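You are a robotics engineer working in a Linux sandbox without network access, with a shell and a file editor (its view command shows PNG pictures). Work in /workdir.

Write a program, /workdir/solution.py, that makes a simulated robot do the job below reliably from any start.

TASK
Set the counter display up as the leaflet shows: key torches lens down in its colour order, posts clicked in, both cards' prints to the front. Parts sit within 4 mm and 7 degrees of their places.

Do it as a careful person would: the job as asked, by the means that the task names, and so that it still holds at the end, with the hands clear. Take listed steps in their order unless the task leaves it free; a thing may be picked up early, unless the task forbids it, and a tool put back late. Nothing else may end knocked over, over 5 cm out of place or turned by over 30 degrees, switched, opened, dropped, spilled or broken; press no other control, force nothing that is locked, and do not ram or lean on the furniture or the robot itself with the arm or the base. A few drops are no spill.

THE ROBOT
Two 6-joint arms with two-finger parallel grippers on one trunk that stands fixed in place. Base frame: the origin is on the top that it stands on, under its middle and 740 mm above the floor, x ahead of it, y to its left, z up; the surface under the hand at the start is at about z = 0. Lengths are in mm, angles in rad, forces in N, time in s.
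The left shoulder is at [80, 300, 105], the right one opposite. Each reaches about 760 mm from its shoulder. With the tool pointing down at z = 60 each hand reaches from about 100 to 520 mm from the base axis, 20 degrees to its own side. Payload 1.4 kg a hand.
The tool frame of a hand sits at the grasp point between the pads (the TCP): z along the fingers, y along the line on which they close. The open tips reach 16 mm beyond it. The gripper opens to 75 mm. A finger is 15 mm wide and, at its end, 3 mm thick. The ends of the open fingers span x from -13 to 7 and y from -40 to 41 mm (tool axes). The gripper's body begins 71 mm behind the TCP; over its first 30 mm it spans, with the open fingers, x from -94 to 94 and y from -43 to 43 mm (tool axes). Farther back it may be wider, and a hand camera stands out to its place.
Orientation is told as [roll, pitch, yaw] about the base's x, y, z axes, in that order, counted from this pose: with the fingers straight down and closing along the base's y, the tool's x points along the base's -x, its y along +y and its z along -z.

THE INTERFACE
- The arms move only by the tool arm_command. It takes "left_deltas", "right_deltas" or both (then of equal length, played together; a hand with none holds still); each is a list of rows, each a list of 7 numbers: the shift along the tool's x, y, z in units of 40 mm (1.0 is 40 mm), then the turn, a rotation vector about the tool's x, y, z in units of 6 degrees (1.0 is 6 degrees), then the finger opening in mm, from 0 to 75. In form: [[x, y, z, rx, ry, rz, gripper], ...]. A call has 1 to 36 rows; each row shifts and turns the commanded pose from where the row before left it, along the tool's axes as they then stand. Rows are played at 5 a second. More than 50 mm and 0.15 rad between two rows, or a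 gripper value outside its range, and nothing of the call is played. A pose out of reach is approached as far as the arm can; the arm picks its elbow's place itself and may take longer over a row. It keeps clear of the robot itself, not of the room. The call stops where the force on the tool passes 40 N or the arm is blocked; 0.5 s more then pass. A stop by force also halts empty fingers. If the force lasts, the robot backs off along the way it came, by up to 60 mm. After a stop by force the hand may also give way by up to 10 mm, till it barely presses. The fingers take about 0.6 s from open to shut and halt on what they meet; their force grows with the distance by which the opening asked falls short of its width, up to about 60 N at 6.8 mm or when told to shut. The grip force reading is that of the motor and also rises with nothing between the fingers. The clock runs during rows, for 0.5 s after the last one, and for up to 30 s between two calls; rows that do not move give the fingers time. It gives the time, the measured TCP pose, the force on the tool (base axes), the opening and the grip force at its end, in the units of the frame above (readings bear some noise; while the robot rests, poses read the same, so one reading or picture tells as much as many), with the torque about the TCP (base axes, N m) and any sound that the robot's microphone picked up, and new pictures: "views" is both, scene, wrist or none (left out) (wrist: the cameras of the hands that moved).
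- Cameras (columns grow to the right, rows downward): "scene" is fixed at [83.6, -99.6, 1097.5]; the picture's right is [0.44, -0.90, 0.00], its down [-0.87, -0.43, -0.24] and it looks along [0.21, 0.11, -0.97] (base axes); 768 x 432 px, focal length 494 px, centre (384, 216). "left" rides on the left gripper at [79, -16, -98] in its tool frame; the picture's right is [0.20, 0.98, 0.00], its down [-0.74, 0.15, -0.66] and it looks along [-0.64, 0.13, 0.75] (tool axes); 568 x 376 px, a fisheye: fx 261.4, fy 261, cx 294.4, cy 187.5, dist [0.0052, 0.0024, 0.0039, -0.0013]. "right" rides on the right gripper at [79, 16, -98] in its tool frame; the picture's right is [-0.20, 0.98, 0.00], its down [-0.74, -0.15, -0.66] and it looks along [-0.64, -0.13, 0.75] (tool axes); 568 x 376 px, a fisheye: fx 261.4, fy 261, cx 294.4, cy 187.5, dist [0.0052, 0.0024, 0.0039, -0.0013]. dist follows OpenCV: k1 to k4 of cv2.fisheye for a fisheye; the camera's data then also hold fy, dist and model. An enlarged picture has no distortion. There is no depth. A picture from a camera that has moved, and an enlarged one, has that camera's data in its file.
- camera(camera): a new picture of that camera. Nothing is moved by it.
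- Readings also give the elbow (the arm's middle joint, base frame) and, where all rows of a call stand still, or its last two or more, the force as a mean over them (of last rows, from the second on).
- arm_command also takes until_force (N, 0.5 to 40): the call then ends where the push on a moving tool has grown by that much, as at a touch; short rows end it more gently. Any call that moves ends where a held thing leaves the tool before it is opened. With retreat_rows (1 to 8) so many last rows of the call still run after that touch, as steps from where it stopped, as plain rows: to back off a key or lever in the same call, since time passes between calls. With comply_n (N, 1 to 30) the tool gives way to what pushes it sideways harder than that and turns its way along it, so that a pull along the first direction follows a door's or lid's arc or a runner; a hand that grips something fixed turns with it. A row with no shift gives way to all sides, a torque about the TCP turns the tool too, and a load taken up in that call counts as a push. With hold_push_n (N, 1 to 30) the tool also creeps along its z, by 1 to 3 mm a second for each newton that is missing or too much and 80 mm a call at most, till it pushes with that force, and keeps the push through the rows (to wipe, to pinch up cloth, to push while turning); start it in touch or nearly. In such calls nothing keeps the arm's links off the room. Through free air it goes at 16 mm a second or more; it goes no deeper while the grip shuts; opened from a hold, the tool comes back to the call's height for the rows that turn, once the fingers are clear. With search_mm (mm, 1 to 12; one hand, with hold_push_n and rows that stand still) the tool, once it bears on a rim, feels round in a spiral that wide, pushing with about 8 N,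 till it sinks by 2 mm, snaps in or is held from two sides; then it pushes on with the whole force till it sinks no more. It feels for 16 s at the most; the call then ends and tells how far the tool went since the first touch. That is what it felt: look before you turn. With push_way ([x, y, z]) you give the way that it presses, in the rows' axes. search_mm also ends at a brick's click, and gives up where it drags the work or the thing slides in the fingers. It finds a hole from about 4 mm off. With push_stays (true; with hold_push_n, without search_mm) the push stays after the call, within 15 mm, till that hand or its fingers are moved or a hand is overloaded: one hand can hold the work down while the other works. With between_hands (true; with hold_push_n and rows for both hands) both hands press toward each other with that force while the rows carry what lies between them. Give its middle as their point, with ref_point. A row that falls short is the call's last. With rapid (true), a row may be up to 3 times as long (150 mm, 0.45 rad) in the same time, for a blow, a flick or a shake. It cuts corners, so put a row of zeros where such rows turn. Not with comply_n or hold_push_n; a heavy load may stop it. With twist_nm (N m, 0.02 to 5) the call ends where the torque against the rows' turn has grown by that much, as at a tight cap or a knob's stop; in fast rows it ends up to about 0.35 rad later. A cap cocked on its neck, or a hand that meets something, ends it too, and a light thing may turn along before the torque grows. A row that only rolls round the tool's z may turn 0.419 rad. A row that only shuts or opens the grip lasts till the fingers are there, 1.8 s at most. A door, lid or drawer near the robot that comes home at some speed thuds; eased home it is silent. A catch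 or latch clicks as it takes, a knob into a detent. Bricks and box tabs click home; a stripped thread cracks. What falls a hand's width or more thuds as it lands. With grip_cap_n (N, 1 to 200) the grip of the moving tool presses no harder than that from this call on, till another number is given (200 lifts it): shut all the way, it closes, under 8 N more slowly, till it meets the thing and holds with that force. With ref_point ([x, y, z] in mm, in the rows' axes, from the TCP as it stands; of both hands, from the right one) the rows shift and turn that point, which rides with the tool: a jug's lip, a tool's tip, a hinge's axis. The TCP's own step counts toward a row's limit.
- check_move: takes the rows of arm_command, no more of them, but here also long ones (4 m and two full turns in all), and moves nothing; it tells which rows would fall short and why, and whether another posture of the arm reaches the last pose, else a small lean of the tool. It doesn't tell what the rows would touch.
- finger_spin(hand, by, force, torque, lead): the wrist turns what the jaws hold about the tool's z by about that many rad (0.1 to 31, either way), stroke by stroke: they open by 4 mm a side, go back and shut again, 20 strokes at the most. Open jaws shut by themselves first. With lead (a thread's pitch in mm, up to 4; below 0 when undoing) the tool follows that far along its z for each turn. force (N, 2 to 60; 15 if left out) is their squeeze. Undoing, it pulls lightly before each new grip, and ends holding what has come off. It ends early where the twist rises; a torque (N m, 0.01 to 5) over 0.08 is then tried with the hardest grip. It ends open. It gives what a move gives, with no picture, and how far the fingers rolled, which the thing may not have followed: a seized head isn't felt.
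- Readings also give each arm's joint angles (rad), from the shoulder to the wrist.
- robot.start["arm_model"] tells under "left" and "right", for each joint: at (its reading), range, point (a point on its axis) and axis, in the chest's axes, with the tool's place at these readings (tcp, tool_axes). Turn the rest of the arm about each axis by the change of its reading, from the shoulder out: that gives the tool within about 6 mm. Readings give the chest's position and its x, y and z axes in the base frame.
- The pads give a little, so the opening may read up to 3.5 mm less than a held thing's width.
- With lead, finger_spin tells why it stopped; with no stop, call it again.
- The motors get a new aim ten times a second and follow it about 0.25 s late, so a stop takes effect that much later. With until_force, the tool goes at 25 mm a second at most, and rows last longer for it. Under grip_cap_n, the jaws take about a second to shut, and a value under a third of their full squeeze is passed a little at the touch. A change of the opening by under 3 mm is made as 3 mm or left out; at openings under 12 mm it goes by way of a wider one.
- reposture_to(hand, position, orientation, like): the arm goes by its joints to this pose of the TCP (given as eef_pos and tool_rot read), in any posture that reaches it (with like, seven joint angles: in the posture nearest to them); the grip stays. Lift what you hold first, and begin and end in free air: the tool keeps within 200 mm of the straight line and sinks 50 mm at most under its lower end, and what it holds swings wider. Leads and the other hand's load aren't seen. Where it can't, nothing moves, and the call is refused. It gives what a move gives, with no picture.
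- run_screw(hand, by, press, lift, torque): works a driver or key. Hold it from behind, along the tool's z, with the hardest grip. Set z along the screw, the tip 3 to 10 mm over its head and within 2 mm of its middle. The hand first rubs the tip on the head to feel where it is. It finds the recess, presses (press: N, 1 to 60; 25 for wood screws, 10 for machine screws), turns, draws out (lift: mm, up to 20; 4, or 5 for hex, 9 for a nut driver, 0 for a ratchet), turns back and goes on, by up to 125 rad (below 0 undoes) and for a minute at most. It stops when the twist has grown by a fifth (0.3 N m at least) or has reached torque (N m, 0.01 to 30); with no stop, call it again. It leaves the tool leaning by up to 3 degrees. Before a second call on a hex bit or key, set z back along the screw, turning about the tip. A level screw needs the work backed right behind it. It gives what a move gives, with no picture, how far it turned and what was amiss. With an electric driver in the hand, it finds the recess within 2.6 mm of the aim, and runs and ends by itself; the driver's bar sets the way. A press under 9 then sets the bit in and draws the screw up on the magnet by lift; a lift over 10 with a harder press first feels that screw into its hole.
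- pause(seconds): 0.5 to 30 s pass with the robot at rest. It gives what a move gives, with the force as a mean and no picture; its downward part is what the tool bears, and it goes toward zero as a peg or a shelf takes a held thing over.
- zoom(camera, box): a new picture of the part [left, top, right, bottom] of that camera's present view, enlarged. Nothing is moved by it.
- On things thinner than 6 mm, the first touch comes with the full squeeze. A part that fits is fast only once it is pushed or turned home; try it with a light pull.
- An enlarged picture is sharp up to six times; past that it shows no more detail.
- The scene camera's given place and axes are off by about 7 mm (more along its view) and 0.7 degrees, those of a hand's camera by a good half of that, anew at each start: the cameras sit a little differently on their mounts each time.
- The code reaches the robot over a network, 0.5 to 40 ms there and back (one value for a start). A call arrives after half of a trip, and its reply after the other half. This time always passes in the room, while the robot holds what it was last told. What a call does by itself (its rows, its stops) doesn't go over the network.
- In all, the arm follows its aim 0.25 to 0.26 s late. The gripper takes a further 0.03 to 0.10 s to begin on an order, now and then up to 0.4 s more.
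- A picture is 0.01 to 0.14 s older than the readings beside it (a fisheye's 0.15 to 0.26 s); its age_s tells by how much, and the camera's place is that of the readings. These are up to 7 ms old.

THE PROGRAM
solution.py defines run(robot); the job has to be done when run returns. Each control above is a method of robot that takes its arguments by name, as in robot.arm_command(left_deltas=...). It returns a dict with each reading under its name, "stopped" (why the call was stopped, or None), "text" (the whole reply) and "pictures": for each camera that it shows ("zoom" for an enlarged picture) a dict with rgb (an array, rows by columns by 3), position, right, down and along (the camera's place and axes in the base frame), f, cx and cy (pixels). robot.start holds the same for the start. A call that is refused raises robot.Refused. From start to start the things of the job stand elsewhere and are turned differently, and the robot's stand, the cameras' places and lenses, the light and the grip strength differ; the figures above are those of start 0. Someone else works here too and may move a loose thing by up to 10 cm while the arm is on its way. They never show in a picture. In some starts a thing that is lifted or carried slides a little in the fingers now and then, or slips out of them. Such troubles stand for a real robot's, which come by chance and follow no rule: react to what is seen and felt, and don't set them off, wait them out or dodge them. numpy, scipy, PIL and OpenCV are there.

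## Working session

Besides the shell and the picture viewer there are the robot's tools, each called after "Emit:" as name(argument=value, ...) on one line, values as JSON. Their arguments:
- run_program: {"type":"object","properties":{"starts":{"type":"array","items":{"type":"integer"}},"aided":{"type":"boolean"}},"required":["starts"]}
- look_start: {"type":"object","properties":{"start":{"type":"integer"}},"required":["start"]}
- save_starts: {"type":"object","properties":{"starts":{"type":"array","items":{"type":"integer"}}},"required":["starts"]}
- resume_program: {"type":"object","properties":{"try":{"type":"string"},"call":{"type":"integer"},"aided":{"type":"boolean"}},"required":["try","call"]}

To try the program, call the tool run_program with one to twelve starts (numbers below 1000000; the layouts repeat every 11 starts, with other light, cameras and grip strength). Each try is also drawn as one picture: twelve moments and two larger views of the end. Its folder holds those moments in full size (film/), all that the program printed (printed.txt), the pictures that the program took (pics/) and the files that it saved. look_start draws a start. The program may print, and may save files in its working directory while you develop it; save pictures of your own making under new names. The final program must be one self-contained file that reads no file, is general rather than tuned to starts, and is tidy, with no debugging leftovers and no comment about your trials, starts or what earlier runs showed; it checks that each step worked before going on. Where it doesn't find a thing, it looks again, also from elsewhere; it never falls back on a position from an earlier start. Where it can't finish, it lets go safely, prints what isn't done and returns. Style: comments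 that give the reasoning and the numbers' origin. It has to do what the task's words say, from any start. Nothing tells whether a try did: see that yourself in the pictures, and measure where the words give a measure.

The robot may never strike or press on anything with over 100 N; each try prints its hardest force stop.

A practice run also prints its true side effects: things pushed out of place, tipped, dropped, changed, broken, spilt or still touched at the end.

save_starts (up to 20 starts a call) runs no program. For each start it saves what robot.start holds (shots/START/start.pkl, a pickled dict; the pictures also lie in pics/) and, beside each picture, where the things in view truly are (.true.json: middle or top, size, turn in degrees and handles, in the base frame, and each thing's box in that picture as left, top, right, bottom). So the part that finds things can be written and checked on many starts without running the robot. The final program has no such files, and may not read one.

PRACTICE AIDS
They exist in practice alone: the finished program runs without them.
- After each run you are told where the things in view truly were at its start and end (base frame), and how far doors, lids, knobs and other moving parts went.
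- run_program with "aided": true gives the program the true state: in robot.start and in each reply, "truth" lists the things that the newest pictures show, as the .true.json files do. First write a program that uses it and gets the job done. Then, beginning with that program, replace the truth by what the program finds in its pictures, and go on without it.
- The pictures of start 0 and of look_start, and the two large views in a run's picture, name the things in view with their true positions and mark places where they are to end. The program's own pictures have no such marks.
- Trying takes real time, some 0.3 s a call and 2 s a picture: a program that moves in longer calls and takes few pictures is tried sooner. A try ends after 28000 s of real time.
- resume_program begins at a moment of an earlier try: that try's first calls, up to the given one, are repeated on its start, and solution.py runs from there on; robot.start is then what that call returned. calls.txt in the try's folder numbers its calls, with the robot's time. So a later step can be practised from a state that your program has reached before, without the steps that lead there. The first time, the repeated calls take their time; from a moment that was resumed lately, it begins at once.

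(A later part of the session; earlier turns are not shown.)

```bash
cd /workdir && cat src/g_hand.py
```

```text
# ----------------------------------------------------------------------------
# Moving a hand
# ----------------------------------------------------------------------------
def pose_in(reply, side):
    T = shift(*reply[side + "_eef_pos"])
    T[:3, :3] = Rotation.from_euler("xyz", reply[side + "_tool_rot"]).as_matrix()
    return T @ POINTING_DOWN


def camera_in(picture):
    T = shift(*picture["position"])
    T[:3, :3] = Rotation.from_matrix(np.array([picture["right"], picture["down"], picture["along"]]).T).as_matrix()
    return T


def straight(A, B, pace, swing=0.12):
    """Poses from A to B, at most pace mm and swing rad apart."""
    distance, angle = apart(A, B)
    n = int(np.ceil(max(distance / pace, angle / swing, 1)))
    return [between(A, B, (k + 1) / n) for k in range(n)]


def released(width):
    """The opening that lets go: 4 mm a side, less for a card, which has the torches close behind it."""
    return np.minimum(width + np.minimum(width + 2, 8), 75)


class Hand(Arm):
    """An arm with its controls. It keeps the commanded pose, since rows count from there."""

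    # A joint comes to rest this far behind its command (rad); measured on stairs of small steps.
    FRICTION = np.array([0.002, 0.0035, 0.002, 0.004, 0.0045, 0.0045])
    # The joints' springs (N m/rad), from the torques read while pressing.
    STIFFNESS = np.array([80, 80, 80, 10, 10, 10])
    # Points whose travel stands for that of the whole hand.
    OUTLIERS = np.array([(0, 0, 0), (90, 0, -100), (-90, 0, -100), (-44, 0, -200)], float)

    def __init__(self, cell, side, start):
        foot = np.add(start["chest position"], start["arm_model"][side]["point"][0])
        super().__init__(cell.belief, side, shift(*foot[:2].round()))
        self.cell, self.aim, self.ordered = cell, pose_in(start, side), 75.0
        self.droop, self.held_width, self.failures, self.refusals = np.zeros(6), 0.0, 0, []
        self.seats = set()  # those that the held thing came from or is bound for
        # Drawn back and raised, the left arm also turned away from the work.
        self.rest = np.array([0.5 if side == "left" else 0.0, -0.65, 1.8, 1.25, 0, 0])
        self.take(start)

    def take(self, reply):
        self.read(pose_in(reply, self.side))
        self.opening = reply[self.side + "_gripper_width"]

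    def bodies(self):
        """What the cameras see of the arm; the fingers come first."""
        fingers = [Fixture(shape, shift(y=side * self.opening / 2), self) for side, shape in zip((1, -1), FINGER_SHAPES)]
        return fingers + [Fixture(shape, np.eye(4), self) for shape in (WRIST_SHAPE, CAMERA_SHAPES[self.side])] + [
            Fixture(shape, self.frames()[k]) for k, shape in LINK_SHAPES.items()]

    def load(self):
        return () if self.held is None else apply(self.held.local, self.held.kind.points)

    def grasp(self):
        """The present hold, told like one of a kind's grasps."""
        return inv(self.held.local), self.held_width, released(self.held_width), 0.0

    def emptied(self):
        return self.opening < max(self.held_width - 8, 0.4 * self.held_width)

    def command(self, poses, opening=None, **options):
        """Plays poses, given as the motors read them. Returns the last reply."""
        self.ordered = self.ordered if opening is None else float(np.clip(opening, 0, 75))
        for first in range(0, len(poses), 36):
            part = poses[first:first + 36]
            steps = [to_vector(inv(a) @ b) for a, b in zip([self.aim] + part, part)]
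            rows = [[*map(float, d[:3] / 40), *map(float, d[3:] / (6 * DEG)), self.ordered] for d in steps]
            reply = self.cell.call("arm_command", **{self.side + "_deltas": rows}, **options)
            short = "out of reach" in reply["text"]
            if short:
                self.refusals.append(joint_angles(inv(self.home) @ part[-1]))
            # After a stop, a row that fell short or a call that feels its way, the command is where the tool is.
            gave = reply["stopped"] or short or "hold_push_n" in options
            self.aim = self.reading(self.q) if gave else part[-1]
            if self.held is not None and self.emptied():
                raise Trouble(f"the {self.held.name} has left the {self.side} hand")
            if short or (reply["stopped"] and "until_force" not in options):
                raise Trouble(f"the {self.side} arm stopped short: {reply['stopped'] or 'out of reach'}")
        return reply

    def jaws(self, opening, squeeze=200):
        """Opens to that width, or shuts with that force."""
        self.command([self.aim] * 2, opening, grip_cap_n=squeeze)

    def aim_at(self, pose):
        """The command under which the tool comes to rest at this true pose, and the posture there."""
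        q = self.posture(pose)
        if leeway(q) < -0.02:
            raise NoWay(f"the {self.side} arm cannot reach a pose")
        lead = self.droop + self.FRICTION * np.tanh((q - self.q) / 0.004)
        return self.reading(np.clip(q + lead, LOWEST, HIGHEST)), q

    def glide(self, pose, pace=20.0, free=True, **options):
        """Goes straight to a true pose. In free air, what it misses by goes into the next aim."""
        aim, q = self.aim_at(pose)
        reply = self.command(straight(self.aim, aim, pace), **options)
        if free:
            self.droop = np.clip(self.droop + 0.6 * (q - self.q), -0.06, 0.06)
        return reply

    def pressing(self, q, point, force):
        """The command under which the hand, in the postures q, presses straight down at a point: each joint is
        told just so far beyond. A command that merely lay lower would also push sideways, enough to tip the display."""
        levers = [np.cross(T[..., :3, joint[1]], point - T[..., :3, 3])[..., 2] for T, joint in zip(self.frames_at(q), JOINTS)]
        return q - force * np.stack(levers, -1) / 1000 / self.STIFFNESS

    def strength(self, q, point):
        """The hardest such push (N). The robot takes an arm for blocked that is some 140 mm or 0.5 rad behind its command."""
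        forces = np.arange(2, 47, 4)
        aims = np.array([self.pressing(q, point, force) for force in forces])
        lag = inv(self.reading(q)) @ self.reading(aims)
        able = (norm(lag[..., :3, 3], axis=-1) < 135) & (np.trace(lag, axis1=-2, axis2=-1) > 2 + 2 * np.cos(0.5)) & (leeway(aims) > -0.03)
        return forces[np.maximum(able.cumprod(0).sum(0) - 1, 0)]

    def press(self, q, point, force):
        aim = self.reading(np.clip(self.pressing(q, point, force) + self.droop, LOWEST, HIGHEST))
        self.command(straight(self.aim, aim, 8) + [aim] * 2)

    def trace(self, postures):
        """Goes slowly through postures that lie close together."""
        poses = [self.aim]
        for pose in self.reading(np.clip(postures + self.droop, LOWEST, HIGHEST)):
            poses += straight(poses[-1], pose, 15, 0.08)
        self.command(poses[1:])

    def settle(self, pose, near, point=(0, 0, 0), axis=Z, tries=5):
        """Goes to a pose till a point of the tool is that near to its place, and twice as near across an axis."""
        for _ in range(tries):
            miss = apply(self.pose, point) - apply(pose, point)
            along = miss @ axis
            if norm(miss - along * axis) < near and abs(along) < 2 * near and apart(self.pose, pose)[1] < 0.015 * near:
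                return
            self.glide(pose)

    def strides(self, a, b):
        """How far the hand goes (mm) between postures."""
        points = [apply(joint_frames(q)[6], self.OUTLIERS) for q in (a, b)]
        return norm(points[0] - points[1], axis=-1).max(-1)

    def route(self, goal, obstacles, opening, margin=18.0):
        """Postures from here to the goal that keep the margin: the shortest way over a net of trial postures."""
        ends, load = np.array([self.q, goal]), self.load()
        at_ends = self.clearance(ends, obstacles, opening, load=load)

        def spare(q):
            # Close to an end the way needs little more room than the end itself has.
            needed = np.min([0.8 * min(gap, 1.25 * gap) - 1 + 0.2 * self.strides(q, end) for gap, end in zip(at_ends, ends)], 0)
            return np.minimum(self.clearance(q, obstacles, opening, load=load) - np.minimum(needed, margin),
                              leeway(q) - min(leeway(ends).min() - 0.01, 0.03))

        def leg(a, b):
            return np.linspace(a, b, 3 + int(np.abs(b - a) @ (500, 500, 400, 250, 200, 100) / 20))

        if spare(leg(*ends)).min() > 0:
            return ends
        random, tools = self.cell.random, self.frames_at(ends)[6]
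        raised = [moved(T, way * d) for T in tools for way in (Z, -T[:3, 2]) for d in (15, 35, 60, 100, 150)]
        raised = self.posture(np.array(raised))
        for count, hard in ((40, False), (100, True), (250, True)):
            # The trial postures lie round the straight way, in later rounds also round the ways between the raised ends.
            a, b = random.choice(np.vstack([ends, raised[leeway(raised) > 0]]), (2, 6 * count)) if hard else ends
            along = np.clip(random.uniform(-0.3, 1.3, (6 * count, 1)), 0, 1)
            nodes = a + along * (b - a) + random.normal(size=(6 * count, 6)) * random.uniform(0.05, 0.6, (6 * count, 1))
            nodes = np.vstack([raised, nodes])
            nodes = nodes[leeway(nodes) > 0.02]
            nodes = np.vstack([ends, nodes[spare(nodes) > 0][:count]])
            # Short legs are likelier to be free, so they are favoured where the first round has failed.
            lengths = (norm((nodes[:, None] - nodes) * (1, 1, 1, 0.7, 0.7, 0.4), axis=2) + 0.05) ** (1 + 0.5 * hard)
            clear = set()
            for _ in range(4 * count):
                total, before = dijkstra(lengths, indices=0, return_predecessors=True)
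                if not np.isfinite(total[1]):
                    break
                way = [1]
                while way[0]:
                    way.insert(0, before[way[0]])
                for a, b in zip(way, way[1:]):
                    if (a, b) not in clear and spare(leg(nodes[a], nodes[b])).min() <= 0:
                        lengths[a, b] = lengths[b, a] = np.inf
                        break
                    clear.add((a, b))
                else:
                    return nodes[way]
        raise NoWay(f"no free way for the {self.side} arm")

    def make_room(self, postures, opening):
        """Parks the other arm if it is idle and in the way of these postures, turned aside if need be."""
        other = self.cell.other(self)

        def gap(q):
            return min(self.clearance(postures, Obstacles(other.blocks(q), -np.inf), opening, load=self.load()).min(), 30)

        if other.held is None and gap(other.q) < 30:
            rests = other.rest + np.outer((0, -0.5, 0.5, -1, 1), np.eye(6)[0])
            free = other.clearance(rests, Obstacles(self.cell.fixed_blocks()), other.opening) > 20
            rest = max(rests[free], key=lambda rest: gap(rest) // 10, default=other.rest)
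            if np.abs(other.q - rest).max() > 0.1:
                other.travel(rest, yielding=True)

    def travel(self, goal, opening=None, yielding=False):
        """Goes to a posture round all that is known, more slowly where there is little room."""
        widest = max(opening or 0, self.opening)
        if not yielding:
            self.make_room(np.linspace(self.q, goal, 20), widest)
        obstacles = self.cell.obstacles(self, transit=True)
        way, poses = self.route(goal, obstacles, widest), []
        for a, b in zip(way, way[1:]):
            q = np.linspace(a, b, 60)
            tools = self.reading(q)
            pace = np.clip(self.clearance(q[1:], obstacles, widest, load=self.load()) + 10, 15, 45)
            swing = Rotation.from_matrix(np.swapaxes(tools[1:, :3, :3], 1, 2) @ tools[:-1, :3, :3]).magnitude()
            rows = np.maximum.reduce([self.strides(q[1:], q[:-1]) / pace, swing / 0.13, np.full(59, np.abs(b - a).max() / 59 / 0.16)])
            rows = np.r_[0, np.cumsum(rows)] + 1e-9 * np.arange(60)
            # Half a row at each end of a leg eases the start and keeps the late arm from cutting the corner.
            at = np.linspace(0, rows[-1], 2 * int(np.ceil(rows[-1])) + 1)
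            t = np.interp(np.r_[at[1::2], rows[-1]], rows, np.linspace(0, 1, 60))
            poses += list(self.reading(a + t[:, None] * (b - a)))
        self.command(straight(self.aim, poses[0], 20) + poses[1:], opening)
        self.droop = np.clip(goal - self.q - self.FRICTION * np.tanh((goal - way[-2]) / 0.004), -0.06, 0.06) * 0.7

    def park(self):
        self.travel(self.rest, yielding=True)

    def rise(self):
        """From the start straight up over the posts' height; the wrist gets that high only when it leans."""
        self.glide(shift(*self.pose[:2, 3], 210) @ turn(z=self.q[0]) @ turn(y=-20 * DEG) @ POINTING_DOWN)

    def way_out(self, tool, opening):
        """The freest straight way (a vector) on which the open fingers come to a grasp or leave it."""
        self.make_room(self.posture(tool[None]), opening)
        obstacles, back = self.cell.obstacles(self), tool[:3, :3] @ FINGER_BACK
        # Straight back or up is best; else any way will do that keeps the fingers in their planes.
        ways = [back, Z, -tool[:3, 2], unit(Z - tool[:3, 2])] + [(tool @ turn(y=a * DEG))[:3, 2] for a in range(0, 360, 30)]
        options = []
        for (k, way), length in itertools.product(enumerate(ways), (28, 50)):
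            q = self.posture(moved(tool, np.outer(np.linspace(0.15, 1, 7), way * length)))
            spare = leeway(q).min()
            if spare > min(0.01, leeway(self.posture(tool))):
                gaps = self.clearance(q, obstacles, opening, True)
                worth = min(gaps.min(), 3) * 2 + min(gaps[-1], 10) / 2 + min(gaps[-1], 25) / 8 + min(spare, 0.1) * 30 + length / 25
                options.append((worth - 1.5 * (k > 3), way * length))
        worth, way = max(options, key=lambda option: option[0], default=(-np.inf, None))
        if worth < -20:
            raise NoWay(f"the {self.side} arm has no way in or out")
        return way

    def back_out(self):
        """Draws the open fingers back, farther if they are still beside something."""
        for _ in range(3):
            self.glide(moved(self.pose, self.way_out(self.pose, self.opening)), pace=10)
            if self.clearance(self.q[None], self.cell.obstacles(self), self.opening, True)[0] > 6:
                return
```

```bash
cd /workdir && cat src/j_skill.py
```

```text
# ----------------------------------------------------------------------------
# Taking, handing over and setting in
# ----------------------------------------------------------------------------
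def novelty(along, used):
    """How much some ways of looking differ from those already used, up to 1."""
    return np.min([np.ones(len(along))] + [norm(along - way, axis=1) for way in used], 0)


class Worker(Cell):
    def confirm(self, hand, thing):
        """Looks whether a thing, and what it stands on, is still where the plan has it."""
        loose, before = thing.stack[0], thing.pose
        if self.in_sight(hand, loose) > 0.15:
            group = [member for member in self.group(loose) if not member.shape.smooth or member is loose]
            view = self.close_view(hand, group, 20)
            # If one of the parts on it is amiss, it still shows by itself.
            if not (self.follow(view, group) or len(group) > 1 and self.follow(view, [loose])):
                if loose.parent is None:
                    self.lose(loose)
                raise Trouble(f"the {loose.name} is not where it was")
        distance, angle = apart(before, thing.pose)
        if distance > 15 or angle > 12 * DEG:
            raise Trouble(f"the {loose.name} has moved")

    def look_over(self, things, least=0.0):
        """Looks from ever new places till each thing is made out where it should be, three times at the most.
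        One that was twice in sight and never made out counts as lost. Returns those that were made out."""
        looks, made_out, used = dict.fromkeys(things, 0), set(), []

        def favour(along):
            # The display's rows and the cards show best from the front or the back.
            frontal = np.abs(along @ things[0].stack[0].pose[:3, 1]) if things[0].seat else 0.5
            return (0.5 + frontal) * novelty(along, used)

        for _ in range(8):
            pending = [thing for thing in looks if looks[thing] < 3]
            if not pending:
                break
            points = np.array([(*thing.centre[:2], apply(thing.pose, thing.shape.box)[:, 2].max()) for thing in pending])
            hand = self.move_to_see(self.free_hands(), points, np.ones(len(points)), (170, 380), favour)
            used.append(hand.camera.pose[:3, 2])
            if things[0].seat:
                self.confirm(hand, things[0].stack[0])
            for thing in pending:
                # A card that is seen edge on tells nothing, nor does a part that is far off.
                sides, sight = np.ptp(thing.shape.box, axis=0), hand.camera.pose[:3, 3] - thing.centre
                breadth = np.abs(unit(sight) @ thing.pose[:3, :3]) @ (sides.min() / sides)
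                if self.in_sight(hand, thing) > 0.35 and breadth > 0.25 and norm(sight) < 520:
                    looks[thing] += 1
                    if self.follow(self.close_view(hand, [thing]), [thing], least):
                        made_out.add(thing)
                        looks[thing] += 3 * (thing.seat is None or all(np.less(thing.seat.miss(thing), (3, 5 * DEG))))
        missing = [thing for thing in things if looks[thing] > 1 and thing not in made_out]
        for thing in missing:
            thing.fell |= thing.seat is not None
            self.lose(thing)
        if missing:
            raise Trouble("not seen in its place: " + ", ".join(thing.name for thing in missing))
        return made_out

    def tell_ends(self, thing):
        """The outline of a post or a card is much the same either way up, so after a fall a hand looks at a side that
        shows the groove, the print or the cut corners. Tells whether it is the other way round than it was believed."""
        flip, used, lead = shift(z=thing.shape.box[-1, 2]) @ turn(y=np.pi), [], 0.0

        def favour(along):
            return np.max([-along @ thing.pose[:3, :3] @ front for front in thing.kind.fronts], 0) * novelty(along, used) - 0.2

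        while thing.fell and thing.kind.fronts and len(used) < 3 and abs(lead) < 0.1:
            points = apply(thing.pose, thing.shape.centre + 0.7 * (thing.shape.box - thing.shape.centre))
            try:
                hand = self.move_to_see(self.free_hands(), points, np.ones(len(points)), (150, 400), favour)
            except NoWay:
                break
            used.append(hand.camera.pose[:3, 2])
            view, matches = self.close_view(hand, [thing], 20), []
            for _ in range(2):
                P = self.belief.P.copy()
                for frame in (thing, self.left, self.right):
                    frame.doubt(P, 1)
                matches.append(Fit(view, [thing], P).seek().match)
                thing.turn_over(flip)
            # The right way round it meets 0.85 of its edges or more; the wrong way 0.15 to 0.4 fewer, or 0.05 to 0.1
            # fewer on a card's bare back.
            lead += (matches[1] - matches[0]) * (max(matches) > 0.75)
        if lead > 0.07:
            thing.turn_over(flip)
        return lead > 0.07

    def find(self, things, failures):
        """Seeks those that are not known. What has fallen may lie in so many ways that it has to show in a second
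        view too; if it does not, it is sought on round where it fell."""
        fallen = {thing: self.lost[thing] for thing in things if thing.fell and not thing.known}
        self.search(things, hands_first=failures % 2 == 0 and failures > 0)
        for thing, zone in fallen.items():
            with contextlib.suppress(Trouble):
                self.tell_ends(thing)
                if self.look_over([thing], BEYOND_CHANCE - 0.1 - 0.04 * failures):
                    continue
            thing.found, self.lost[thing] = False, zone
            raise Trouble(f"what was taken for the {thing.name} does not show in a second view")

    def look_in_hand(self, hand):
        return self.follow(self.close_view(hand, [hand.held]), [hand.held])

    def grip(self, hand, thing, grasp):
        """Comes to a grasp in stages, with a look at each, and shuts the fingers on the thing."""
        (tool, width, opening, _), seat = grasp, thing.seat
        q, obstacles = hand.posture(thing.pose @ tool)[None], Obstacles(self.fixed_blocks() + self.thing_blocks([thing]))
        opening = max((opening, released(width)), key=lambda opening: min(hand.clearance(q, obstacles, opening, True)[0], 3))
        way = hand.way_out(thing.pose @ tool, opening)
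        hand.travel(hand.posture(moved(thing.pose @ tool, way)), opening)
        self.confirm(hand, thing)
        hand.settle(moved(thing.pose @ tool, 0.5 * way), 1.5)
        view = self.close_view(hand, [thing])
        if not self.follow(view, thing.stack):
            self.confirm(hand, thing)
        if len(thing.stack) > 1:
            self.follow(view, [thing])
        edgewise = thing.kind in (HEADER, PRICE) and width > 10
        try:
            # In free air a hand misses by 6 mm at the first go and by 2 mm at the second.
            for _ in range(2):
                hand.settle(thing.pose @ tool, 0.8, tries=2)
                if apart(hand.pose, thing.pose @ tool)[0] > 6:
                    raise Trouble(f"the fingers meet something on their way to the {thing.name}")
            if edgewise:
                # A card's edges are thinner than the heights are known, so the fingertips go down on what it lies on.
                hand.glide(thing.pose @ shift(y=5 * np.sign(tool[1, 2]) - apply(tool, TIP * Z)[1]) @ tool, pace=3, free=False)
            slip = to_vector(inv(hand.pose) @ thing.pose @ tool)
            # A card is pinched only lightly from edge to edge, lest it buckle.
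            hand.jaws(0, 18 if edgewise else thing.kind.squeeze)
            # The pads give, so the opening reads up to 3.5 mm under the width.
            if not max(width - 5, 0.6) < hand.opening < width + 2.5:
                raise Trouble(f"the fingers shut to {hand.opening:.0f} mm on the {thing.name}, not to {width:.0f} mm")
        except Trouble:
            # Fingers that stayed round the thing would take it along unawares.
            hand.droop[:] = 0
            hand.glide(hand.pose, free=False)
            hand.jaws(opening)
            hand.glide(moved(hand.pose, way))
            if self.other(hand).held is not thing:
                # A neighbour may have rolled or been moved into the way.
                near = [other for other in self.things if other.found and other.parent is None and norm(other.centre - thing.centre) < 150]
                self.look_over([thing] + [other for other in near if other is not thing and other.kind not in (LEAFLET, RACK, BASE)])
            raise
        self.origins.setdefault(thing, thing.pose)
        # The pads have centred the thing and turned it flat against them.
        thing.put(hand.pose @ from_vector(slip * (1, 0, 1, 0, 1, 0)) @ inv(tool), SLID / 3, SLID, hand, hand.pose)
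        hand.held, hand.held_width, hand.failures, hand.seats = thing, hand.opening, 0, {seat} - {None}

    def take(self, hand, thing, grasp):
        rise = thing.seat.depth + 15 if thing.seat else 30
        self.grip(hand, thing, grasp)
        hand.glide(moved(hand.pose, rise * Z), pace=8)
        self.look_in_hand(hand)

    def let_go(self, hand):
        """Opens and draws back. The command is first set to where the hand is, so that it does not spring."""
        opening = released(hand.held_width + 1)
        hand.held = None
        hand.glide(hand.pose, free=False)
        hand.jaws(opening)
        hand.back_out()

    def hand_over(self, giver, pose, grasp):
        thing = giver.held
        giver.travel(giver.posture(pose @ inv(thing.local)))
        self.look_in_hand(giver)
        giver.settle(pose @ inv(thing.local), 2)
        taker = self.other(giver)
        self.grip(taker, thing, grasp)
        self.let_go(giver)
        self.look_in_hand(taker)

    def second_eye(self, hand, points, final, rays):
        """Brings the other hand's camera to look across these rays of sight, along which depth is judged poorly.
        Failing that, the scene camera (None) may have a free view."""

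        def favour(along):
            # A white part shows better against the table than against the wall.
            across = np.min([norm(np.cross(along, ray), axis=1) for ray in rays], 0)
            return (across - 0.3) * (1 - 0.6 * along[:, 2].clip(-0.4, 0))

        for distances in ((170, 340), (340, 560)):
            try:
                return [self.move_to_see([self.other(hand)], points, np.ones(len(points)), distances, favour, hand.blocks(final))]
            except NoWay:
                continue
        return [None] if self.in_sight(None, hand.held) > 0.5 else []

    def sight(self, eyes, thing, seat, points):
        """Pictures that show a thing and its seat together. For each in which the thing is made out, tells by
        how much it corrected the thing's place over the seat."""
        corrections = []
        for eye in eyes:
            before = inv(seat.pose) @ thing.pose
            view = self.view(eye, np.vstack([points, apply(thing.pose, thing.shape.box)]))
            self.follow(view, seat.parent.stack + list(seat.guides))
            if self.follow(view, [thing]):
                corrections.append(apart(before, inv(seat.pose) @ thing.pose)[0])
        return corrections

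    def lower(self, hand, seat, twin, eyes, points, offset):
        """Lines the held thing up over the seat's mouth and lowers it. Tells whether it went all the way down."""
        thing = hand.held

        def tool(height, aside=np.zeros(3)):
            return moved(seat.pose @ shift(*offset, height) @ twin @ inv(thing.local), aside)

        def left():
            return (inv(seat.pose) @ thing.pose)[2, 3]

        for look, (gap, near) in enumerate([(6, 1.2)] + 3 * [(3, 0.6)]):
            hand.settle(tool(seat.depth + gap), near, thing.local[:3, 3])
            corrections = self.sight(eyes, thing, seat, points)
            if not corrections:
                raise Trouble(f"the {thing.name} can't be made out in the hand")
            if look and max(corrections) < 3:
                break
        else:
            raise Trouble(f"the pictures disagree on where the {thing.name} is")
        hand.settle(tool(seat.depth + 2), 0.5, thing.local[:3, 3])
        for height in np.arange(seat.depth - 6, 0, -15):
            hand.glide(tool(height), pace=5, free=False)
            if left() > height + 5:
                return False
        # The soft arm presses with some 0.4 N for each mm of overshoot; a small circle helps the chamfers.
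        for over, radius in ((2, 0), (5, 0), (5, 1.5)):
            for angle in range(0, 361 if radius else 1, 90):
                hand.glide(tool(-over, radius * level(angle)), pace=5, free=False)
                if left() < seat.catch + 1.3:
                    return True
        # What has passed the mouth this far has met the bottom, and was believed a little too high.
        return left() < seat.catch + min(4, 0.3 * seat.depth)

    def set_in(self, hand, seat, twin):
        thing = hand.held
        hand.seats.add(seat)
        hovers = hand.posture(moved(seat.pose @ twin @ inv(thing.local), np.outer(seat.depth + np.array([40, 30, 20, 12]), Z)))
        hand.travel(hovers[np.minimum(leeway(hovers), 0.08).argmax()])
        self.confirm(hand, seat.parent)
        self.look_in_hand(hand)
        if self.tell_ends(thing):
            raise Trouble(f"the {thing.name} is upside down in the hand")
        (x, y, _), top = thing.shape.box[-1], seat.depth
        points = apply(seat.pose, box((-x - 12, x + 12), (-y - 12, y + 12), (top - 5, top + 15)))
        hand.settle(seat.pose @ shift(z=top + 10) @ twin @ inv(thing.local), 2, thing.local[:3, 3])
        mouth = apply(seat.pose, box((-x, 0, x), (-y, 0, y), (top + 2, top + 15)))
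        rays, self.snapped = [unit(mouth.mean(0) - hand.camera.pose[:3, 3])], False
        hand.failures += 1  # till it lets go
        # The chamfers catch 2 mm. A miss is first looked at from elsewhere, then tried beside the place shown.
        for offset in [(0, 0), (0, 0)] + [(2.5, 0), (0, 2.5), (-2.5, 0), (0, -2.5)] * (hand.failures > 1):
            if not any(offset):
                eyes = self.second_eye(hand, mouth, hand.posture(seat.pose @ twin @ inv(thing.local)), rays) + [hand]
                rays.append(unit(mouth.mean(0) - self.other(hand).camera.pose[:3, 3]))
            went_in = False
            try:
                went_in = self.lower(hand, seat, twin, eyes, points, offset)
            finally:
                if not (went_in or hand.emptied()):
                    hand.glide(moved(hand.pose, (top + 8 - (inv(seat.pose) @ thing.pose)[2, 3]) * Z), pace=6, free=False)
            if went_in:
                break
        else:
            raise Trouble(f"the {thing.name} does not go into its seat")
        self.release_in(hand, seat)
        if not self.sight(eyes, thing, seat, points):
            self.look_over([thing])

    def release_in(self, hand, seat):
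        """Presses the held thing home if the seat has a catch, and leaves it there."""
        thing = hand.held
        if seat.catch:
            self.press_home(hand, seat)
        seat.receive(thing)
        self.let_go(hand)

    def press_home(self, hand, seat):
        """Presses ever harder till the catch is heard. Friction takes a fifth, so the last try is just under 40 N."""
        q, point = hand.q.copy(), hand.held.centre
        hand.jaws(0, 60)
        with contextlib.suppress(Trouble):
            # The robot keeps the arms apart by their commands, which lie far off while one presses.
            hand.make_room(np.array([hand.pressing(q, point, force) for force in (20, 30, 40)]), hand.opening)
        with contextlib.suppress(Trouble):
            for force in np.unique(np.minimum((16, 24, 32, 40, 46), hand.strength(q, point))):
                if not self.snapped:
                    hand.press(q, point, force)
        seat.clicked = self.snapped
        with contextlib.suppress(Trouble):
            hand.press(q, point, 2)

    def press_anew(self, thing, whim):
        """Takes a part that has not clicked in by the grasp in which a hand presses hardest."""
        plan, seat = Plan(self, thing, whim), thing.seat
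        costs = {hand: plan.picking(hand) + 3 * plan.weakness(hand, [thing.pose])[0] for hand in self.hands.values()}
        hand = min(costs, key=lambda hand: costs[hand].min())
        if np.isinf(costs[hand].min()):
            raise NoWay(f"no grasp reaches the {thing.name}")
        self.snapped = False
        self.grip(hand, thing, plan.grasps[costs[hand].argmin()])
        self.release_in(hand, seat)

    def lay_down(self, hand, pose):
        thing = hand.held
        hand.travel(hand.posture(moved(pose @ inv(thing.local), 35 * Z)))
        self.look_in_hand(hand)
        hand.settle(moved(pose @ inv(thing.local), 6 * Z), 1.5)
        self.put_down(hand, pose)

    def put_down(self, hand, pose):
        thing = hand.held
        hand.glide(moved(pose @ inv(thing.local), -2.5 * Z), pace=4, free=False)
        thing.put(on_table(*thing.pose[:2, 3], yaw_of(thing.pose @ inv(pose))) @ shift(*-pose[:2, 3]) @ pose, NUDGED, NUDGED)
        self.let_go(hand)
        self.confirm(hand, thing)

    def fell_into(self, seat, thing):
        """Looks whether a thing that was lost over a seat sits in it."""
        if norm((thing.pose - seat.pose)[:2, 3]) < 120:
            seat.receive(thing)
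            with contextlib.suppress(Trouble):
                if thing in self.look_over([thing]) and all(np.less(seat.miss(thing), (5, 12 * DEG))):
                    # A step that rides on its seat's low rim looks much like one that sits in it, so it is set in anew.
                    thing.seat = None if thing.kind in STEPS else seat
                    return True
        return False

    def recover(self, trouble):
        """After a trouble: what a hand has lost is sought round that place, but first in a seat right under it."""
        print(f"{trouble}; trying again")
        for hand in self.hands.values():
            hand.doubt(self.belief.P, 0.0 if isinstance(trouble, NoWay) else 0.5)
            if hand.held is not None and hand.emptied():
                thing, hand.held = hand.held, None
                thing.fell = True
                # It may still hang on the shut fingers, as a step does when they get in between its cups.
                with contextlib.suppress(Trouble):
                    hand.jaws(released(hand.held_width))
                if not any(self.fell_into(seat, thing) for seat in hand.seats):
                    self.lose(thing)

    def put_all_down(self):
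        """Lays whatever a hand holds on the nearest free place."""
        for hand in self.hands.values():
            thing = hand.held
            if thing is None:
                continue
            rests = self.random.choice(thing.kind.rests, 1200)
            x, y, yaw = self.random.normal(size=(3, 1200)) * self.random.uniform(0, 1, 1200) * [[150], [200], [1.5]]
            # If the fingertips reach beyond its underside, it has to drop the last few mm.
            drops = self.random.choice((0, 0, 0, 5, 12), 1200)
            poses = on_table(thing.pose[0, 3] + x, thing.pose[1, 3] + y, yaw_of(thing.pose @ inv(rests)) + yaw) @ rests
            poses = moved(poses, np.outer(drops, Z))
            plan = Plan(self, thing)
            costs = plan.leaving(hand, poses)[:, -1] + shortfall(room(thing.kind, poses, plan.blocks), 3, 30)
            costs += np.hypot(x, y) / 50 + np.abs(yaw) + 3 * drops - 5 * rests[:, 2, :3] @ thing.pose[2, :3]
            if not np.isfinite(costs.min()):
                raise NoWay(f"no place to lay the {thing.name} down")
            self.lay_down(hand, poses[costs.argmin()])

    def start_afresh(self, thing):
        """A part that keeps failing may not lie in the hand as it is believed to: it is laid down and made out anew.
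        One that can't be taken where it fell may not be there at all, so it is sought elsewhere first."""
        if thing.parent is None:
            self.mirages.append((thing.kind, thing.centre))
        with contextlib.suppress(Trouble):
            self.put_all_down()
            thing.fell = True
            self.lose(thing)

    def bring(self, thing, seat):
        """Takes one planned step after another, till the thing is seen to sit in its seat."""
        troubles = 0
        for step_count in range(40):
            try:
                self.find([part for part in self.things if not part.found], troubles)
                # What has clicked in, or carries other parts, or is shut in by them, is not taken out again.
                bound = seat.clicked or any(len(self.group(part)) > 1 for part in (thing, *seat.guides))
                if seat.holds(thing, 3, 5) or (thing.seat is seat and bound):
                    return
                if thing.seat is seat and seat.catch:
                    self.tell_ends(thing)
                if thing.seat is seat and seat.catch and thing.pose[2, 2] > 0:
                    self.press_anew(thing, 0.7 * step_count)
                    continue
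                hand, step, *details = Plan(self, thing, 0.7 * troubles).next_step(seat)
                if step == "take":
                    self.take(hand, thing, *details)
                else:
                    {"set in": self.set_in, "hand over": self.hand_over, "lay down": self.lay_down}[step](hand, *details)
            except Trouble as trouble:
                troubles += 1
                self.recover(trouble)
                if troubles == 15:
                    break
                # A card is hard to get off the table again.
                held, loose = isinstance(thing.parent, Hand), thing.found and thing.parent is None
                if troubles % 5 == 0 and (held and thing.kind not in (HEADER, PRICE) or loose and thing.fell):
                    self.start_afresh(thing)
        raise Trouble(f"the {thing.name} could not be brought to its place")

    def level_way(self, hand, thing, tool, goal):
        """The height and poses by which a tray goes to a goal: it slides if it can, else it goes low over the parts."""
        obstacles = Obstacles(self.fixed_blocks() + self.thing_blocks([thing]), -np.inf)
        line = hand.frames_at(np.linspace(*hand.posture(np.array([thing.pose, goal]) @ tool), 25))[6] @ inv(tool)
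        line = on_table(line[:, 0, 3], line[:, 1, 3], yaw_of(line))
        outward = np.sin(np.linspace(0, np.pi, 25))[:, None] * unit((line[:, :3, 3] - hand.local[:3, 3]) * (1, 1, 0))
        # The rack is held far from its centre of mass, so it can only slide. The way may bow round what is in it.
        for bow, height in itertools.product((0, -50, 50, -100), (0, 48, 72) if thing.kind is BASE else (0,)):
            way = moved(line, bow * outward)
            q = hand.posture(moved(way @ tool, height * Z))
            if leeway(q).min() > 0.02:
                gaps, ramp = hand.clearance(q, obstacles, 30, load=apply(inv(tool), thing.kind.points)), np.arange(25) / 2 - 1
                # Close to an end the way needs no more room than the end itself has.
                if (gaps > np.clip(np.minimum(gaps[0] + ramp, gaps[-1] + ramp[::-1]), 3 + height / 6, 8 + height / 6)).all():
                    return height, way
        return None

    def best_move(self, thing, poses, costs, whim):
        """The cheapest move to one of these poses: (cost, hand, grasp, goal, level way or None)."""
        plan, best = Plan(self, thing, whim), (np.inf, None, None, None, None)
        poses, costs = poses[np.isfinite(costs)], costs[np.isfinite(costs)]
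        for hand in self.hands.values():
            picking = plan.picking(hand)
            plan.costs[hand][np.isinf(picking)] = np.inf
            total, barred = picking + plan.leaving(hand, poses) + costs[:, None], np.zeros(len(picking))
            for _ in range(min(60, np.isfinite(total).sum())):
                # A grasp whose ways turn out to be barred gives place to the others.
                k, g = np.unravel_index((total + 0.2 * barred).argmin(), total.shape)
                cost, total[k, g] = total[k, g], np.inf
                if cost >= best[0]:
                    break
                if thing.kind not in (BASE, RACK):
                    best = (cost, hand, plan.grasps[g], poses[k], None)
                elif (way := self.level_way(hand, thing, plan.tools[g], poses[k])) and cost + way[0] / 50 < best[0]:
                    best = (cost + way[0] / 50, hand, plan.grasps[g], poses[k], way)
                barred[g] += 1
        return best

    def move(self, thing, hand, grasp, goal, level_way):
        if hand is None:
            raise NoWay(f"no way to move the {thing.name}")
        if level_way is None:
            self.take(hand, thing, grasp)
            self.lay_down(hand, goal)
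            return
        height, way = level_way
        self.other(hand).park()
        self.grip(hand, thing, grasp)
        if height:
            hand.settle(moved(way[0] @ inv(thing.local), height * Z), 3, tries=3)
            self.look_in_hand(hand)
        hand.trace(hand.posture(moved(way @ inv(thing.local), (height + 1) * Z)))
        hand.settle(moved(goal @ inv(thing.local), (height > 0) * 10 * Z), 4, tries=2)
        hand.droop[:] = 0
        self.put_down(hand, goal)

    def clear_away(self, thing, wanted, whim):
        """Lays a part elsewhere, turned much as it is, since the blocks in wanted need its place."""
        x, y, yaw = self.random.uniform((130, self.side_wall + 150, -0.6), (480, self.far_left - 100, 0.6), (1200, 3)).T
        poses = on_table(x, y, yaw) @ shift(*-thing.centre[:2]) @ thing.pose
        costs = shortfall(room(thing.kind, poses, self.fixed_blocks() + self.thing_blocks([thing])), 20, 55)
        costs += shortfall(room(thing.kind, poses, wanted), 60, 110) + np.hypot(x - thing.centre[0], y - thing.centre[1]) / 150
        self.move(thing, *self.best_move(thing, poses, costs, whim)[1:])
```

```bash
cd /workdir && cat src/k_job.py && cat src/b_belief.py
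```

```text
# ----------------------------------------------------------------------------
# The job
# ----------------------------------------------------------------------------
class Job(Worker):
    def __init__(self, robot):
        super().__init__(robot)
        self.leaflet, self.rack, self.base = self.add(LEAFLET), self.add(RACK), self.add(BASE)
        self.tall_step, self.low_step = self.add(TALL_STEP), self.add(LOW_STEP)
        self.torches = [self.add(kind) for kind in 2 * list(TORCHES.values())]
        self.caps = [self.add(CAP), self.add(CAP)]
        self.posts, self.header, self.price = [self.add(POST), self.add(POST)], self.add(HEADER), self.add(PRICE)
        for thing, x, y, depth in ((self.posts[0], -100, 0, 20), (self.posts[1], 100, 0, 20), (self.header, 0, 52, 14), (self.price, 0, 0, 10)):
            # The posts stand upright on their feet; a card may lean by 5 degrees in its slot.
            foot, leaning = shift(x, y, RACK_TOP), np.array([1, 1, 1, 1 if x else 2, 1, 1])
            thing.put(foot, spread(0.3, 0.05, 0.4, 0.2) * leaning, spread(0.5, 0.3, 1.3, 0.5) * leaning, self.rack, foot)
            thing.seat = Seat(self.rack, thing.home, depth)
        self.order, self.places = None, []

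    def survey(self):
        for hand in self.hands.values():
            hand.rise()
            self.calibrate(hand)
            hand.park()
        loose = [thing for thing in self.things if thing.parent is None]
        unsure = [self.low_step, self.tall_step] + self.torches + self.caps
        self.find_all(loose)
        # An arm's errors come apart only in views from several postures.
        for hand in 2 * [self.left, self.right]:
            points = np.array([thing.centre for thing in loose])
            with contextlib.suppress(NoWay):
                self.move_to_see([hand], points, self.random.uniform(0.2, 1, len(loose)), (220, 380))
                self.take_bearings(hand, 3)
        # A print may pass for a small part when it is seen from one place, but hardly from a second one.
        for _ in range(3):
            with contextlib.suppress(Trouble):
                self.look_over(unsure)
            unsure = [thing for thing in unsure if not thing.known]
            self.mirages += [(thing.kind, thing.centre) for thing in unsure]
            self.find_all(loose)
        self.mirages.clear()

    def find_all(self, things):
        self.search(things)
        # Other work begins some way to the left of the job's things.
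        self.far_left = max(self.leaflet.centre[1] + 420, max(thing.centre[1] for thing in things) + 130)

    def read_leaflet(self):
        readings, hand = [], None
        for attempt in range(12):
            order = colour_order(self.close_view(hand, [Fixture(LEAFLET.sketch, self.leaflet.pose)], 25), self.leaflet)
            if order and order in readings:
                self.order = order
                self.places = self.seats()
                return
            readings.append(order)
            if attempt % 4 == 3:
                self.lose(self.leaflet)
                self.search([self.leaflet])
            points, inward = apply(self.leaflet.pose, LEAFLET_DISCS), (self.leaflet.pose @ LEAFLET_LEAN)[:3, 1]
            with contextlib.suppress(NoWay):
                hand = self.move_to_see(self.hands.values(), points, np.ones(8), (200, 450), lambda along: along @ inward)
                self.wide_view(hand)
        raise Trouble("the leaflet's colours could not be read twice alike")

    def base_costs(self, poses, foot, small):
        """What the base costs at these poses: for the work of the arm with that foot, and for want of room.

        An arm reaches all seats well with the base 320 mm off and turned 65 degrees from facing it: the fingers
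        have to lean along the header card to get high enough, and the wrist leans outward much better than aside."""
        out = poses[:, :3, 3] - foot
        facing = np.arccos((unit(out) * poses[:, :3, 1]).sum(1).clip(-1, 1)) / DEG
        work = ((norm(out, axis=1) - 320) / 40) ** 2 + ((facing - 65) / 12) ** 2
        work += ((-np.sign(foot[1]) * np.arctan2(out[:, 1], out[:, 0]) / DEG - 20) / 25) ** 2
        # The hand leans toward the same end of the header card at the rack as at the base.
        at_rack = unit(self.rack.pose[:3, 3] - foot) @ self.rack.pose[:3, 0]
        work += 20 * np.minimum(0, (unit(out) * poses[:, :3, 0]).sum(1) * at_rack) ** 2
        # The hand needs room round the display. A part nearer than 40 mm is cleared away, at a price.
        crowding = shortfall(room(BASE, poses, self.thing_blocks([self.base] + small)), 25, 130)
        crowding += shortfall(room(BASE, poses, self.fixed_blocks()), 15, 50)
        gaps = np.array([room(BASE, poses, thing.blocks()) for thing in small])
        return work, crowding + np.minimum(shortfall(gaps, 40, 75), 4).sum(0)

    def place_base(self):
        """Brings the base to a good place for the arm that is nearer to the rack."""
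        foot = min((hand.local[:3, 3] for hand in self.hands.values()), key=lambda foot: norm(foot - self.rack.centre))
        random, n = self.random, 1500
        reach, bearing = random.normal(325, 50, n), -np.sign(foot[1]) * random.uniform(-20, 75, n) * DEG
        yaws = bearing + (random.choice((-1, 1), n) * random.normal(65, 16, n) - 90) * DEG
        places = on_table(foot[0] + reach * np.cos(bearing), foot[1] + reach * np.sin(bearing), yaws)
        small = [self.low_step, self.tall_step] + self.torches + self.caps
        for attempt in range(12):
            try:
                self.put_all_down()
                self.search([self.base] + small)
                work, crowding = self.base_costs(places, foot, small)
                # One grasp may not turn the base far enough, so a place may also serve as a stage on the way.
                onward = np.where(np.cos(yaws[:, None] - yaws) > 0.6, work + crowding, np.inf).min(1) + 4 + attempt
                costs = np.minimum(work + crowding, onward + crowding / 2)
                cost, *move = self.best_move(self.base, places, costs, 0.2 * attempt)
                here = np.sum(self.base_costs(self.base.pose[None], foot, small))
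                stay = not cost < here - 1.5 - 0.5 * attempt
                goals = [self.base.pose if stay else move[2]]
                if stay and here > costs.min() + 10 and attempt < 6:
                    # It has to stay in a poor place, so it is hemmed in: the way to the best place is cleared.
                    goals += [between(self.base.pose, places[costs.argmin()], share) for share in (0.33, 0.67, 1)]
                in_the_way = [thing for thing in small if room(BASE, np.array(goals), thing.blocks()).min() < 40]
                if in_the_way:
                    wanted = [b for goal in goals for b in placed(goal, BASE.blocks)]
                    self.clear_away(random.choice(in_the_way), wanted, 0.2 * attempt)
                elif stay:
                    return
                else:
                    self.move(self.base, *move)
            except Trouble as trouble:
                self.recover(trouble)

    def seats(self):
        """The seats in the leaflet's order, each with the parts that fit it."""
        # The low step goes first: beside the tall one there would be no room for a finger.
        seats = [(Seat(self.base, shift(0, y, BASE_TOP), 4.8), [step]) for step, y in ((self.low_step, -29.1), (self.tall_step, 20.9))]
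        for (step, x), colour in zip(itertools.product((self.tall_step, self.low_step), CUPS), self.order):
            seats.append((Seat(step, shift(x, 0, step.shape.box[-1, 2] - CUP_DEPTH), CUP_DEPTH),
                          [torch for torch in self.torches if torch.kind is TORCHES[colour]]))
        sockets = [Seat(self.base, shift(x, 59.05, BASE_TOP), 20, catch=2) for x in (-100, 100)]
        seats += [(socket, [post]) for socket, post in zip(sockets, self.posts)]
        seats.append((Seat(self.base, shift(0, 59.05, BASE_TOP + GROOVE_FOOT), POST_LENGTH - GROOVE_FOOT, self.posts), [self.header]))
        seats += [(Seat(post, shift(z=POST_LENGTH - CAP_DEPTH), CAP_DEPTH), self.caps) for post in self.posts]
        return seats + [(Seat(self.base, shift(0, -63.2, BASE_TOP), 9.7), [self.price])]

    def fill(self, seat, parts):
        free = [part for part in parts if part.seat is seat] or [part for part in parts if part.seat is None or part.parent is self.rack]
        part = min(free, key=lambda part: norm(part.centre - seat.pose[:3, 3]) - 1000 * isinstance(part.parent, Hand))
        if part in (self.header, self.price) and part.parent is self.rack:
            self.draw_rack_near()
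        self.bring(part, seat)

    def draw_rack_near(self):
        """A card is taken with the fingers in its plane, which shortens the reach; if need be the rack is drawn nearer."""
        seats = {parts[0]: seat for seat, parts in self.places if parts[0] in (self.header, self.price)}
        for attempt in range(5):
            try:
                self.put_all_down()
                self.search([self.rack])
                x, y, yaw = self.random.normal((-50, 0, 0), (50, 50, 0.35), (800, 3)).T
                places = shift(*self.rack.pose[:2, 3]) @ on_table(x, y, yaw) @ turn(z=yaw_of(self.rack.pose))
                costs = np.zeros(len(places) + 1)
                for other in [other for other in seats if other.parent is self.rack]:
                    plan = Plan(self, other, without=[self.rack])
                    plan.aim_for(seats[other])
                    poses = np.array([self.rack.pose, *places]) @ other.local
                    # A grasp in which the card can't be set in still leaves the dearer way by the other hand.
                    costs += np.min([(plan.taking(hand, poses) + np.minimum(plan.finish[hand], 25)).min(1)
                                     for hand in self.hands.values()], 0)
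                if costs[0] < min(costs.min() + 5, 14 + 8 * attempt):
                    break
                gaps = room(RACK, places, self.fixed_blocks() + self.thing_blocks([self.rack]))
                costs = costs[1:] + shortfall(gaps, 12, 50) + np.hypot(x, y) / 50 + np.abs(yaw) * 3
                self.move(self.rack, *self.best_move(self.rack, places, costs, 0.7 * attempt)[1:])
            except Trouble as trouble:
                self.recover(trouble)

    def return_rack(self):
        if self.rack not in self.origins:
            return
        home = self.origins[self.rack]
        for attempt in range(6):
            try:
                self.put_all_down()
                self.search([self.rack])
                distance, angle = apart(self.rack.pose, home)
                if distance < 25 and angle < 12 * DEG:
                    return
                x, y, yaw = self.random.normal(0, (8, 8, 0.05), (100, 3)).T
                self.move(self.rack, *self.best_move(self.rack, home @ on_table(x, y, yaw), np.hypot(x, y) / 5, 0.7 * attempt)[1:])
            except Trouble as trouble:
                self.recover(trouble)
        raise Trouble("the rack is not back in its place")

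    def undone(self, places, distance=4, angle=7):
        return [parts[0].name for seat, parts in places if not any(seat.holds(part, distance, angle) for part in parts)]

    def complete(self, places):
        """Fills the seats in their order, then looks them all over, since a finger may have brushed an earlier part."""
        for _ in range(4):
            for seat, parts in places:
                self.fill(seat, parts)
            try:
                self.look_over([part for seat, parts in places for part in parts if part.seat is seat])
                if not self.undone(places, 3, 5):
                    return
            except Trouble as trouble:
                self.recover(trouble)

    def work(self):
        self.survey()
        self.read_leaflet()
        self.place_base()
        # The steps are looked over while they can still be taken, and the torches before the posts bar the way to them.
        self.complete(self.places[:2])
        self.complete(self.places[:10])
        try:
            for seat, parts in self.places[10:]:
                self.fill(seat, parts)
        finally:
            self.return_rack()
        self.complete(self.places)

    def withdraw(self):
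        """Leaves both hands empty and clear of the work."""
        for hand in self.hands.values():
            hand.rest[2] = 1.5  # with the forearm raised so, the fingers end 170 mm higher than the display
        for step in (self.put_all_down, self.left.park, self.right.park):
            for _ in range(3):
                try:
                    step()
                    break
                except Trouble as trouble:
                    self.recover(trouble)


def run(robot):
    job = Job(robot)
    try:
        job.work()
    except Trouble as trouble:
        print(f"Stopped: {trouble}.")
    job.withdraw()
    undone = job.undone(job.places) if job.places else ["all parts"]
    print("Not in place: " + ", ".join(undone) if undone else "The display is set up.")
# ----------------------------------------------------------------------------
# What is believed: one Kalman filter over all poses and calibrations
# ----------------------------------------------------------------------------
class Belief:
    """The errors of all poses, with their joint covariance.

    The hands lie some degrees from where they are read, and the parts' lead-ins are under 2 mm wide. In one
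    filter every look at a part also calibrates the arm that looks, and a held part and its seat that show in
    the same picture are known to each other much better than either is known in the room."""

    def __init__(self):
        self.x, self.P = np.zeros(0), np.zeros((0, 0))

    def add(self, sigma):
        first = len(self.x)
        self.x = np.r_[self.x, np.zeros(len(sigma))]
        self.P = block_diag(self.P, np.diag(np.square(sigma)))
        return slice(first, len(self.x))

    def fade(self, part, keep, covariance):
        """Keeps a share of what is known of some errors; the rest is drawn anew with that covariance."""
        self.x[part] *= keep
        self.P[part] *= keep
        self.P[:, part] *= keep
        self.P[part, part] += (1 - keep ** 2) * covariance


def spread(xy, z, lean, yaw):
    """Standard deviations of a pose, from mm and degrees."""
    return np.array([xy, xy, z, lean * DEG, lean * DEG, yaw * DEG])


# How far a thing may have gone unseen: on the table, in a seat, and in the fingers (the tool's axes).
NUDGED = spread(4, 0.02, 0.02, 4)
ASKEW = spread(4, 3, 3, 4)  # fallen on something else
LIFTED = spread(0.7, 3, 1.5, 1)
SPUN = spread(0.7, 3, 1.5, 8)  # a round foot in a cup
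CAUGHT = spread(0.2, 0.1, 0.4, 0.3)  # a post that has clicked in
SLID = np.array([3, 0.5, 3, 1.5 * DEG, 5 * DEG, 1.5 * DEG])


class Frame:
    """An uncertain pose that may ride on a parent's."""

    def __init__(self, belief, home, sigma, parent=None):
        self.belief, self.home, self.parent = belief, home, parent
        self.part, self.found = belief.add(sigma), True

    @property
    def local(self):
        return self.home @ from_vector(self.belief.x[self.part])

    @property
    def pose(self):
        return self.local if self.parent is None else self.parent.pose @ self.local

    def twists(self):
        """How the pose moves with each of the belief's errors (6 x errors, in the room's axes)."""
        A = np.zeros((6, len(self.belief.x))) if self.parent is None else self.parent.twists()
        A[:, self.part] = twist_map(self.pose)
        return A

    def rides_on(self, other):
        return self is other or (self.parent is not None and self.parent.rides_on(other))

    @property
    def known(self):
        return self.found and (self.parent is None or self.parent.known)


class Thing(Frame):
    """A loose part of some kind. Its slack is how far it may have gone unseen from where it is believed."""

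    def __init__(self, belief, kind):
        super().__init__(belief, np.eye(4), np.ones(6))
        self.kind, self.shape, self.name = kind, kind.shape, kind.name
        self.found, self.slack, self.seat, self.fell = False, np.eye(6), None, False

    @property
    def centre(self):
        return apply(self.pose, self.shape.centre)

    def covariance(self, sigma, about=None):
        """Deviations along and about a frame (else the room's axes at the thing's middle), as a covariance."""
        B = twist_map(inv(self.pose) @ (shift(*self.centre) if about is None else about)) * sigma
        return B @ B.T

    def put(self, pose, sigma, slack, parent=None, about=None):
        """Forgets where the thing was; from now on it is at this pose, on the table or on a parent."""
        self.parent, self.home = parent, pose if parent is None else inv(parent.pose) @ pose
        self.found, self.seat = True, None
        self.belief.fade(self.part, 0.0, np.zeros((6, 6)))
        self.belief.P[self.part, self.part] = self.covariance(sigma, about)
        self.slack = self.covariance(slack, about)

    def turn_over(self, T):
        """Takes the thing to lie the other way round, by a turn that leaves its outline where it is."""
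        belief, A = self.belief, twist_map(inv(T))
        self.home, belief.x[self.part] = self.local @ T, 0
        belief.P[self.part] = A @ belief.P[self.part]
        belief.P[:, self.part] = belief.P[:, self.part] @ A.T

    def doubt(self, P, times):
        P[self.part, self.part] += times ** 2 * self.slack

    @property
    def stack(self):
        """The thing and all that it stands on, the lowest first."""
        return (self.parent.stack if isinstance(self.parent, Thing) else []) + [self]

    def blocks(self):
        return placed(self.pose, self.kind.blocks)
```

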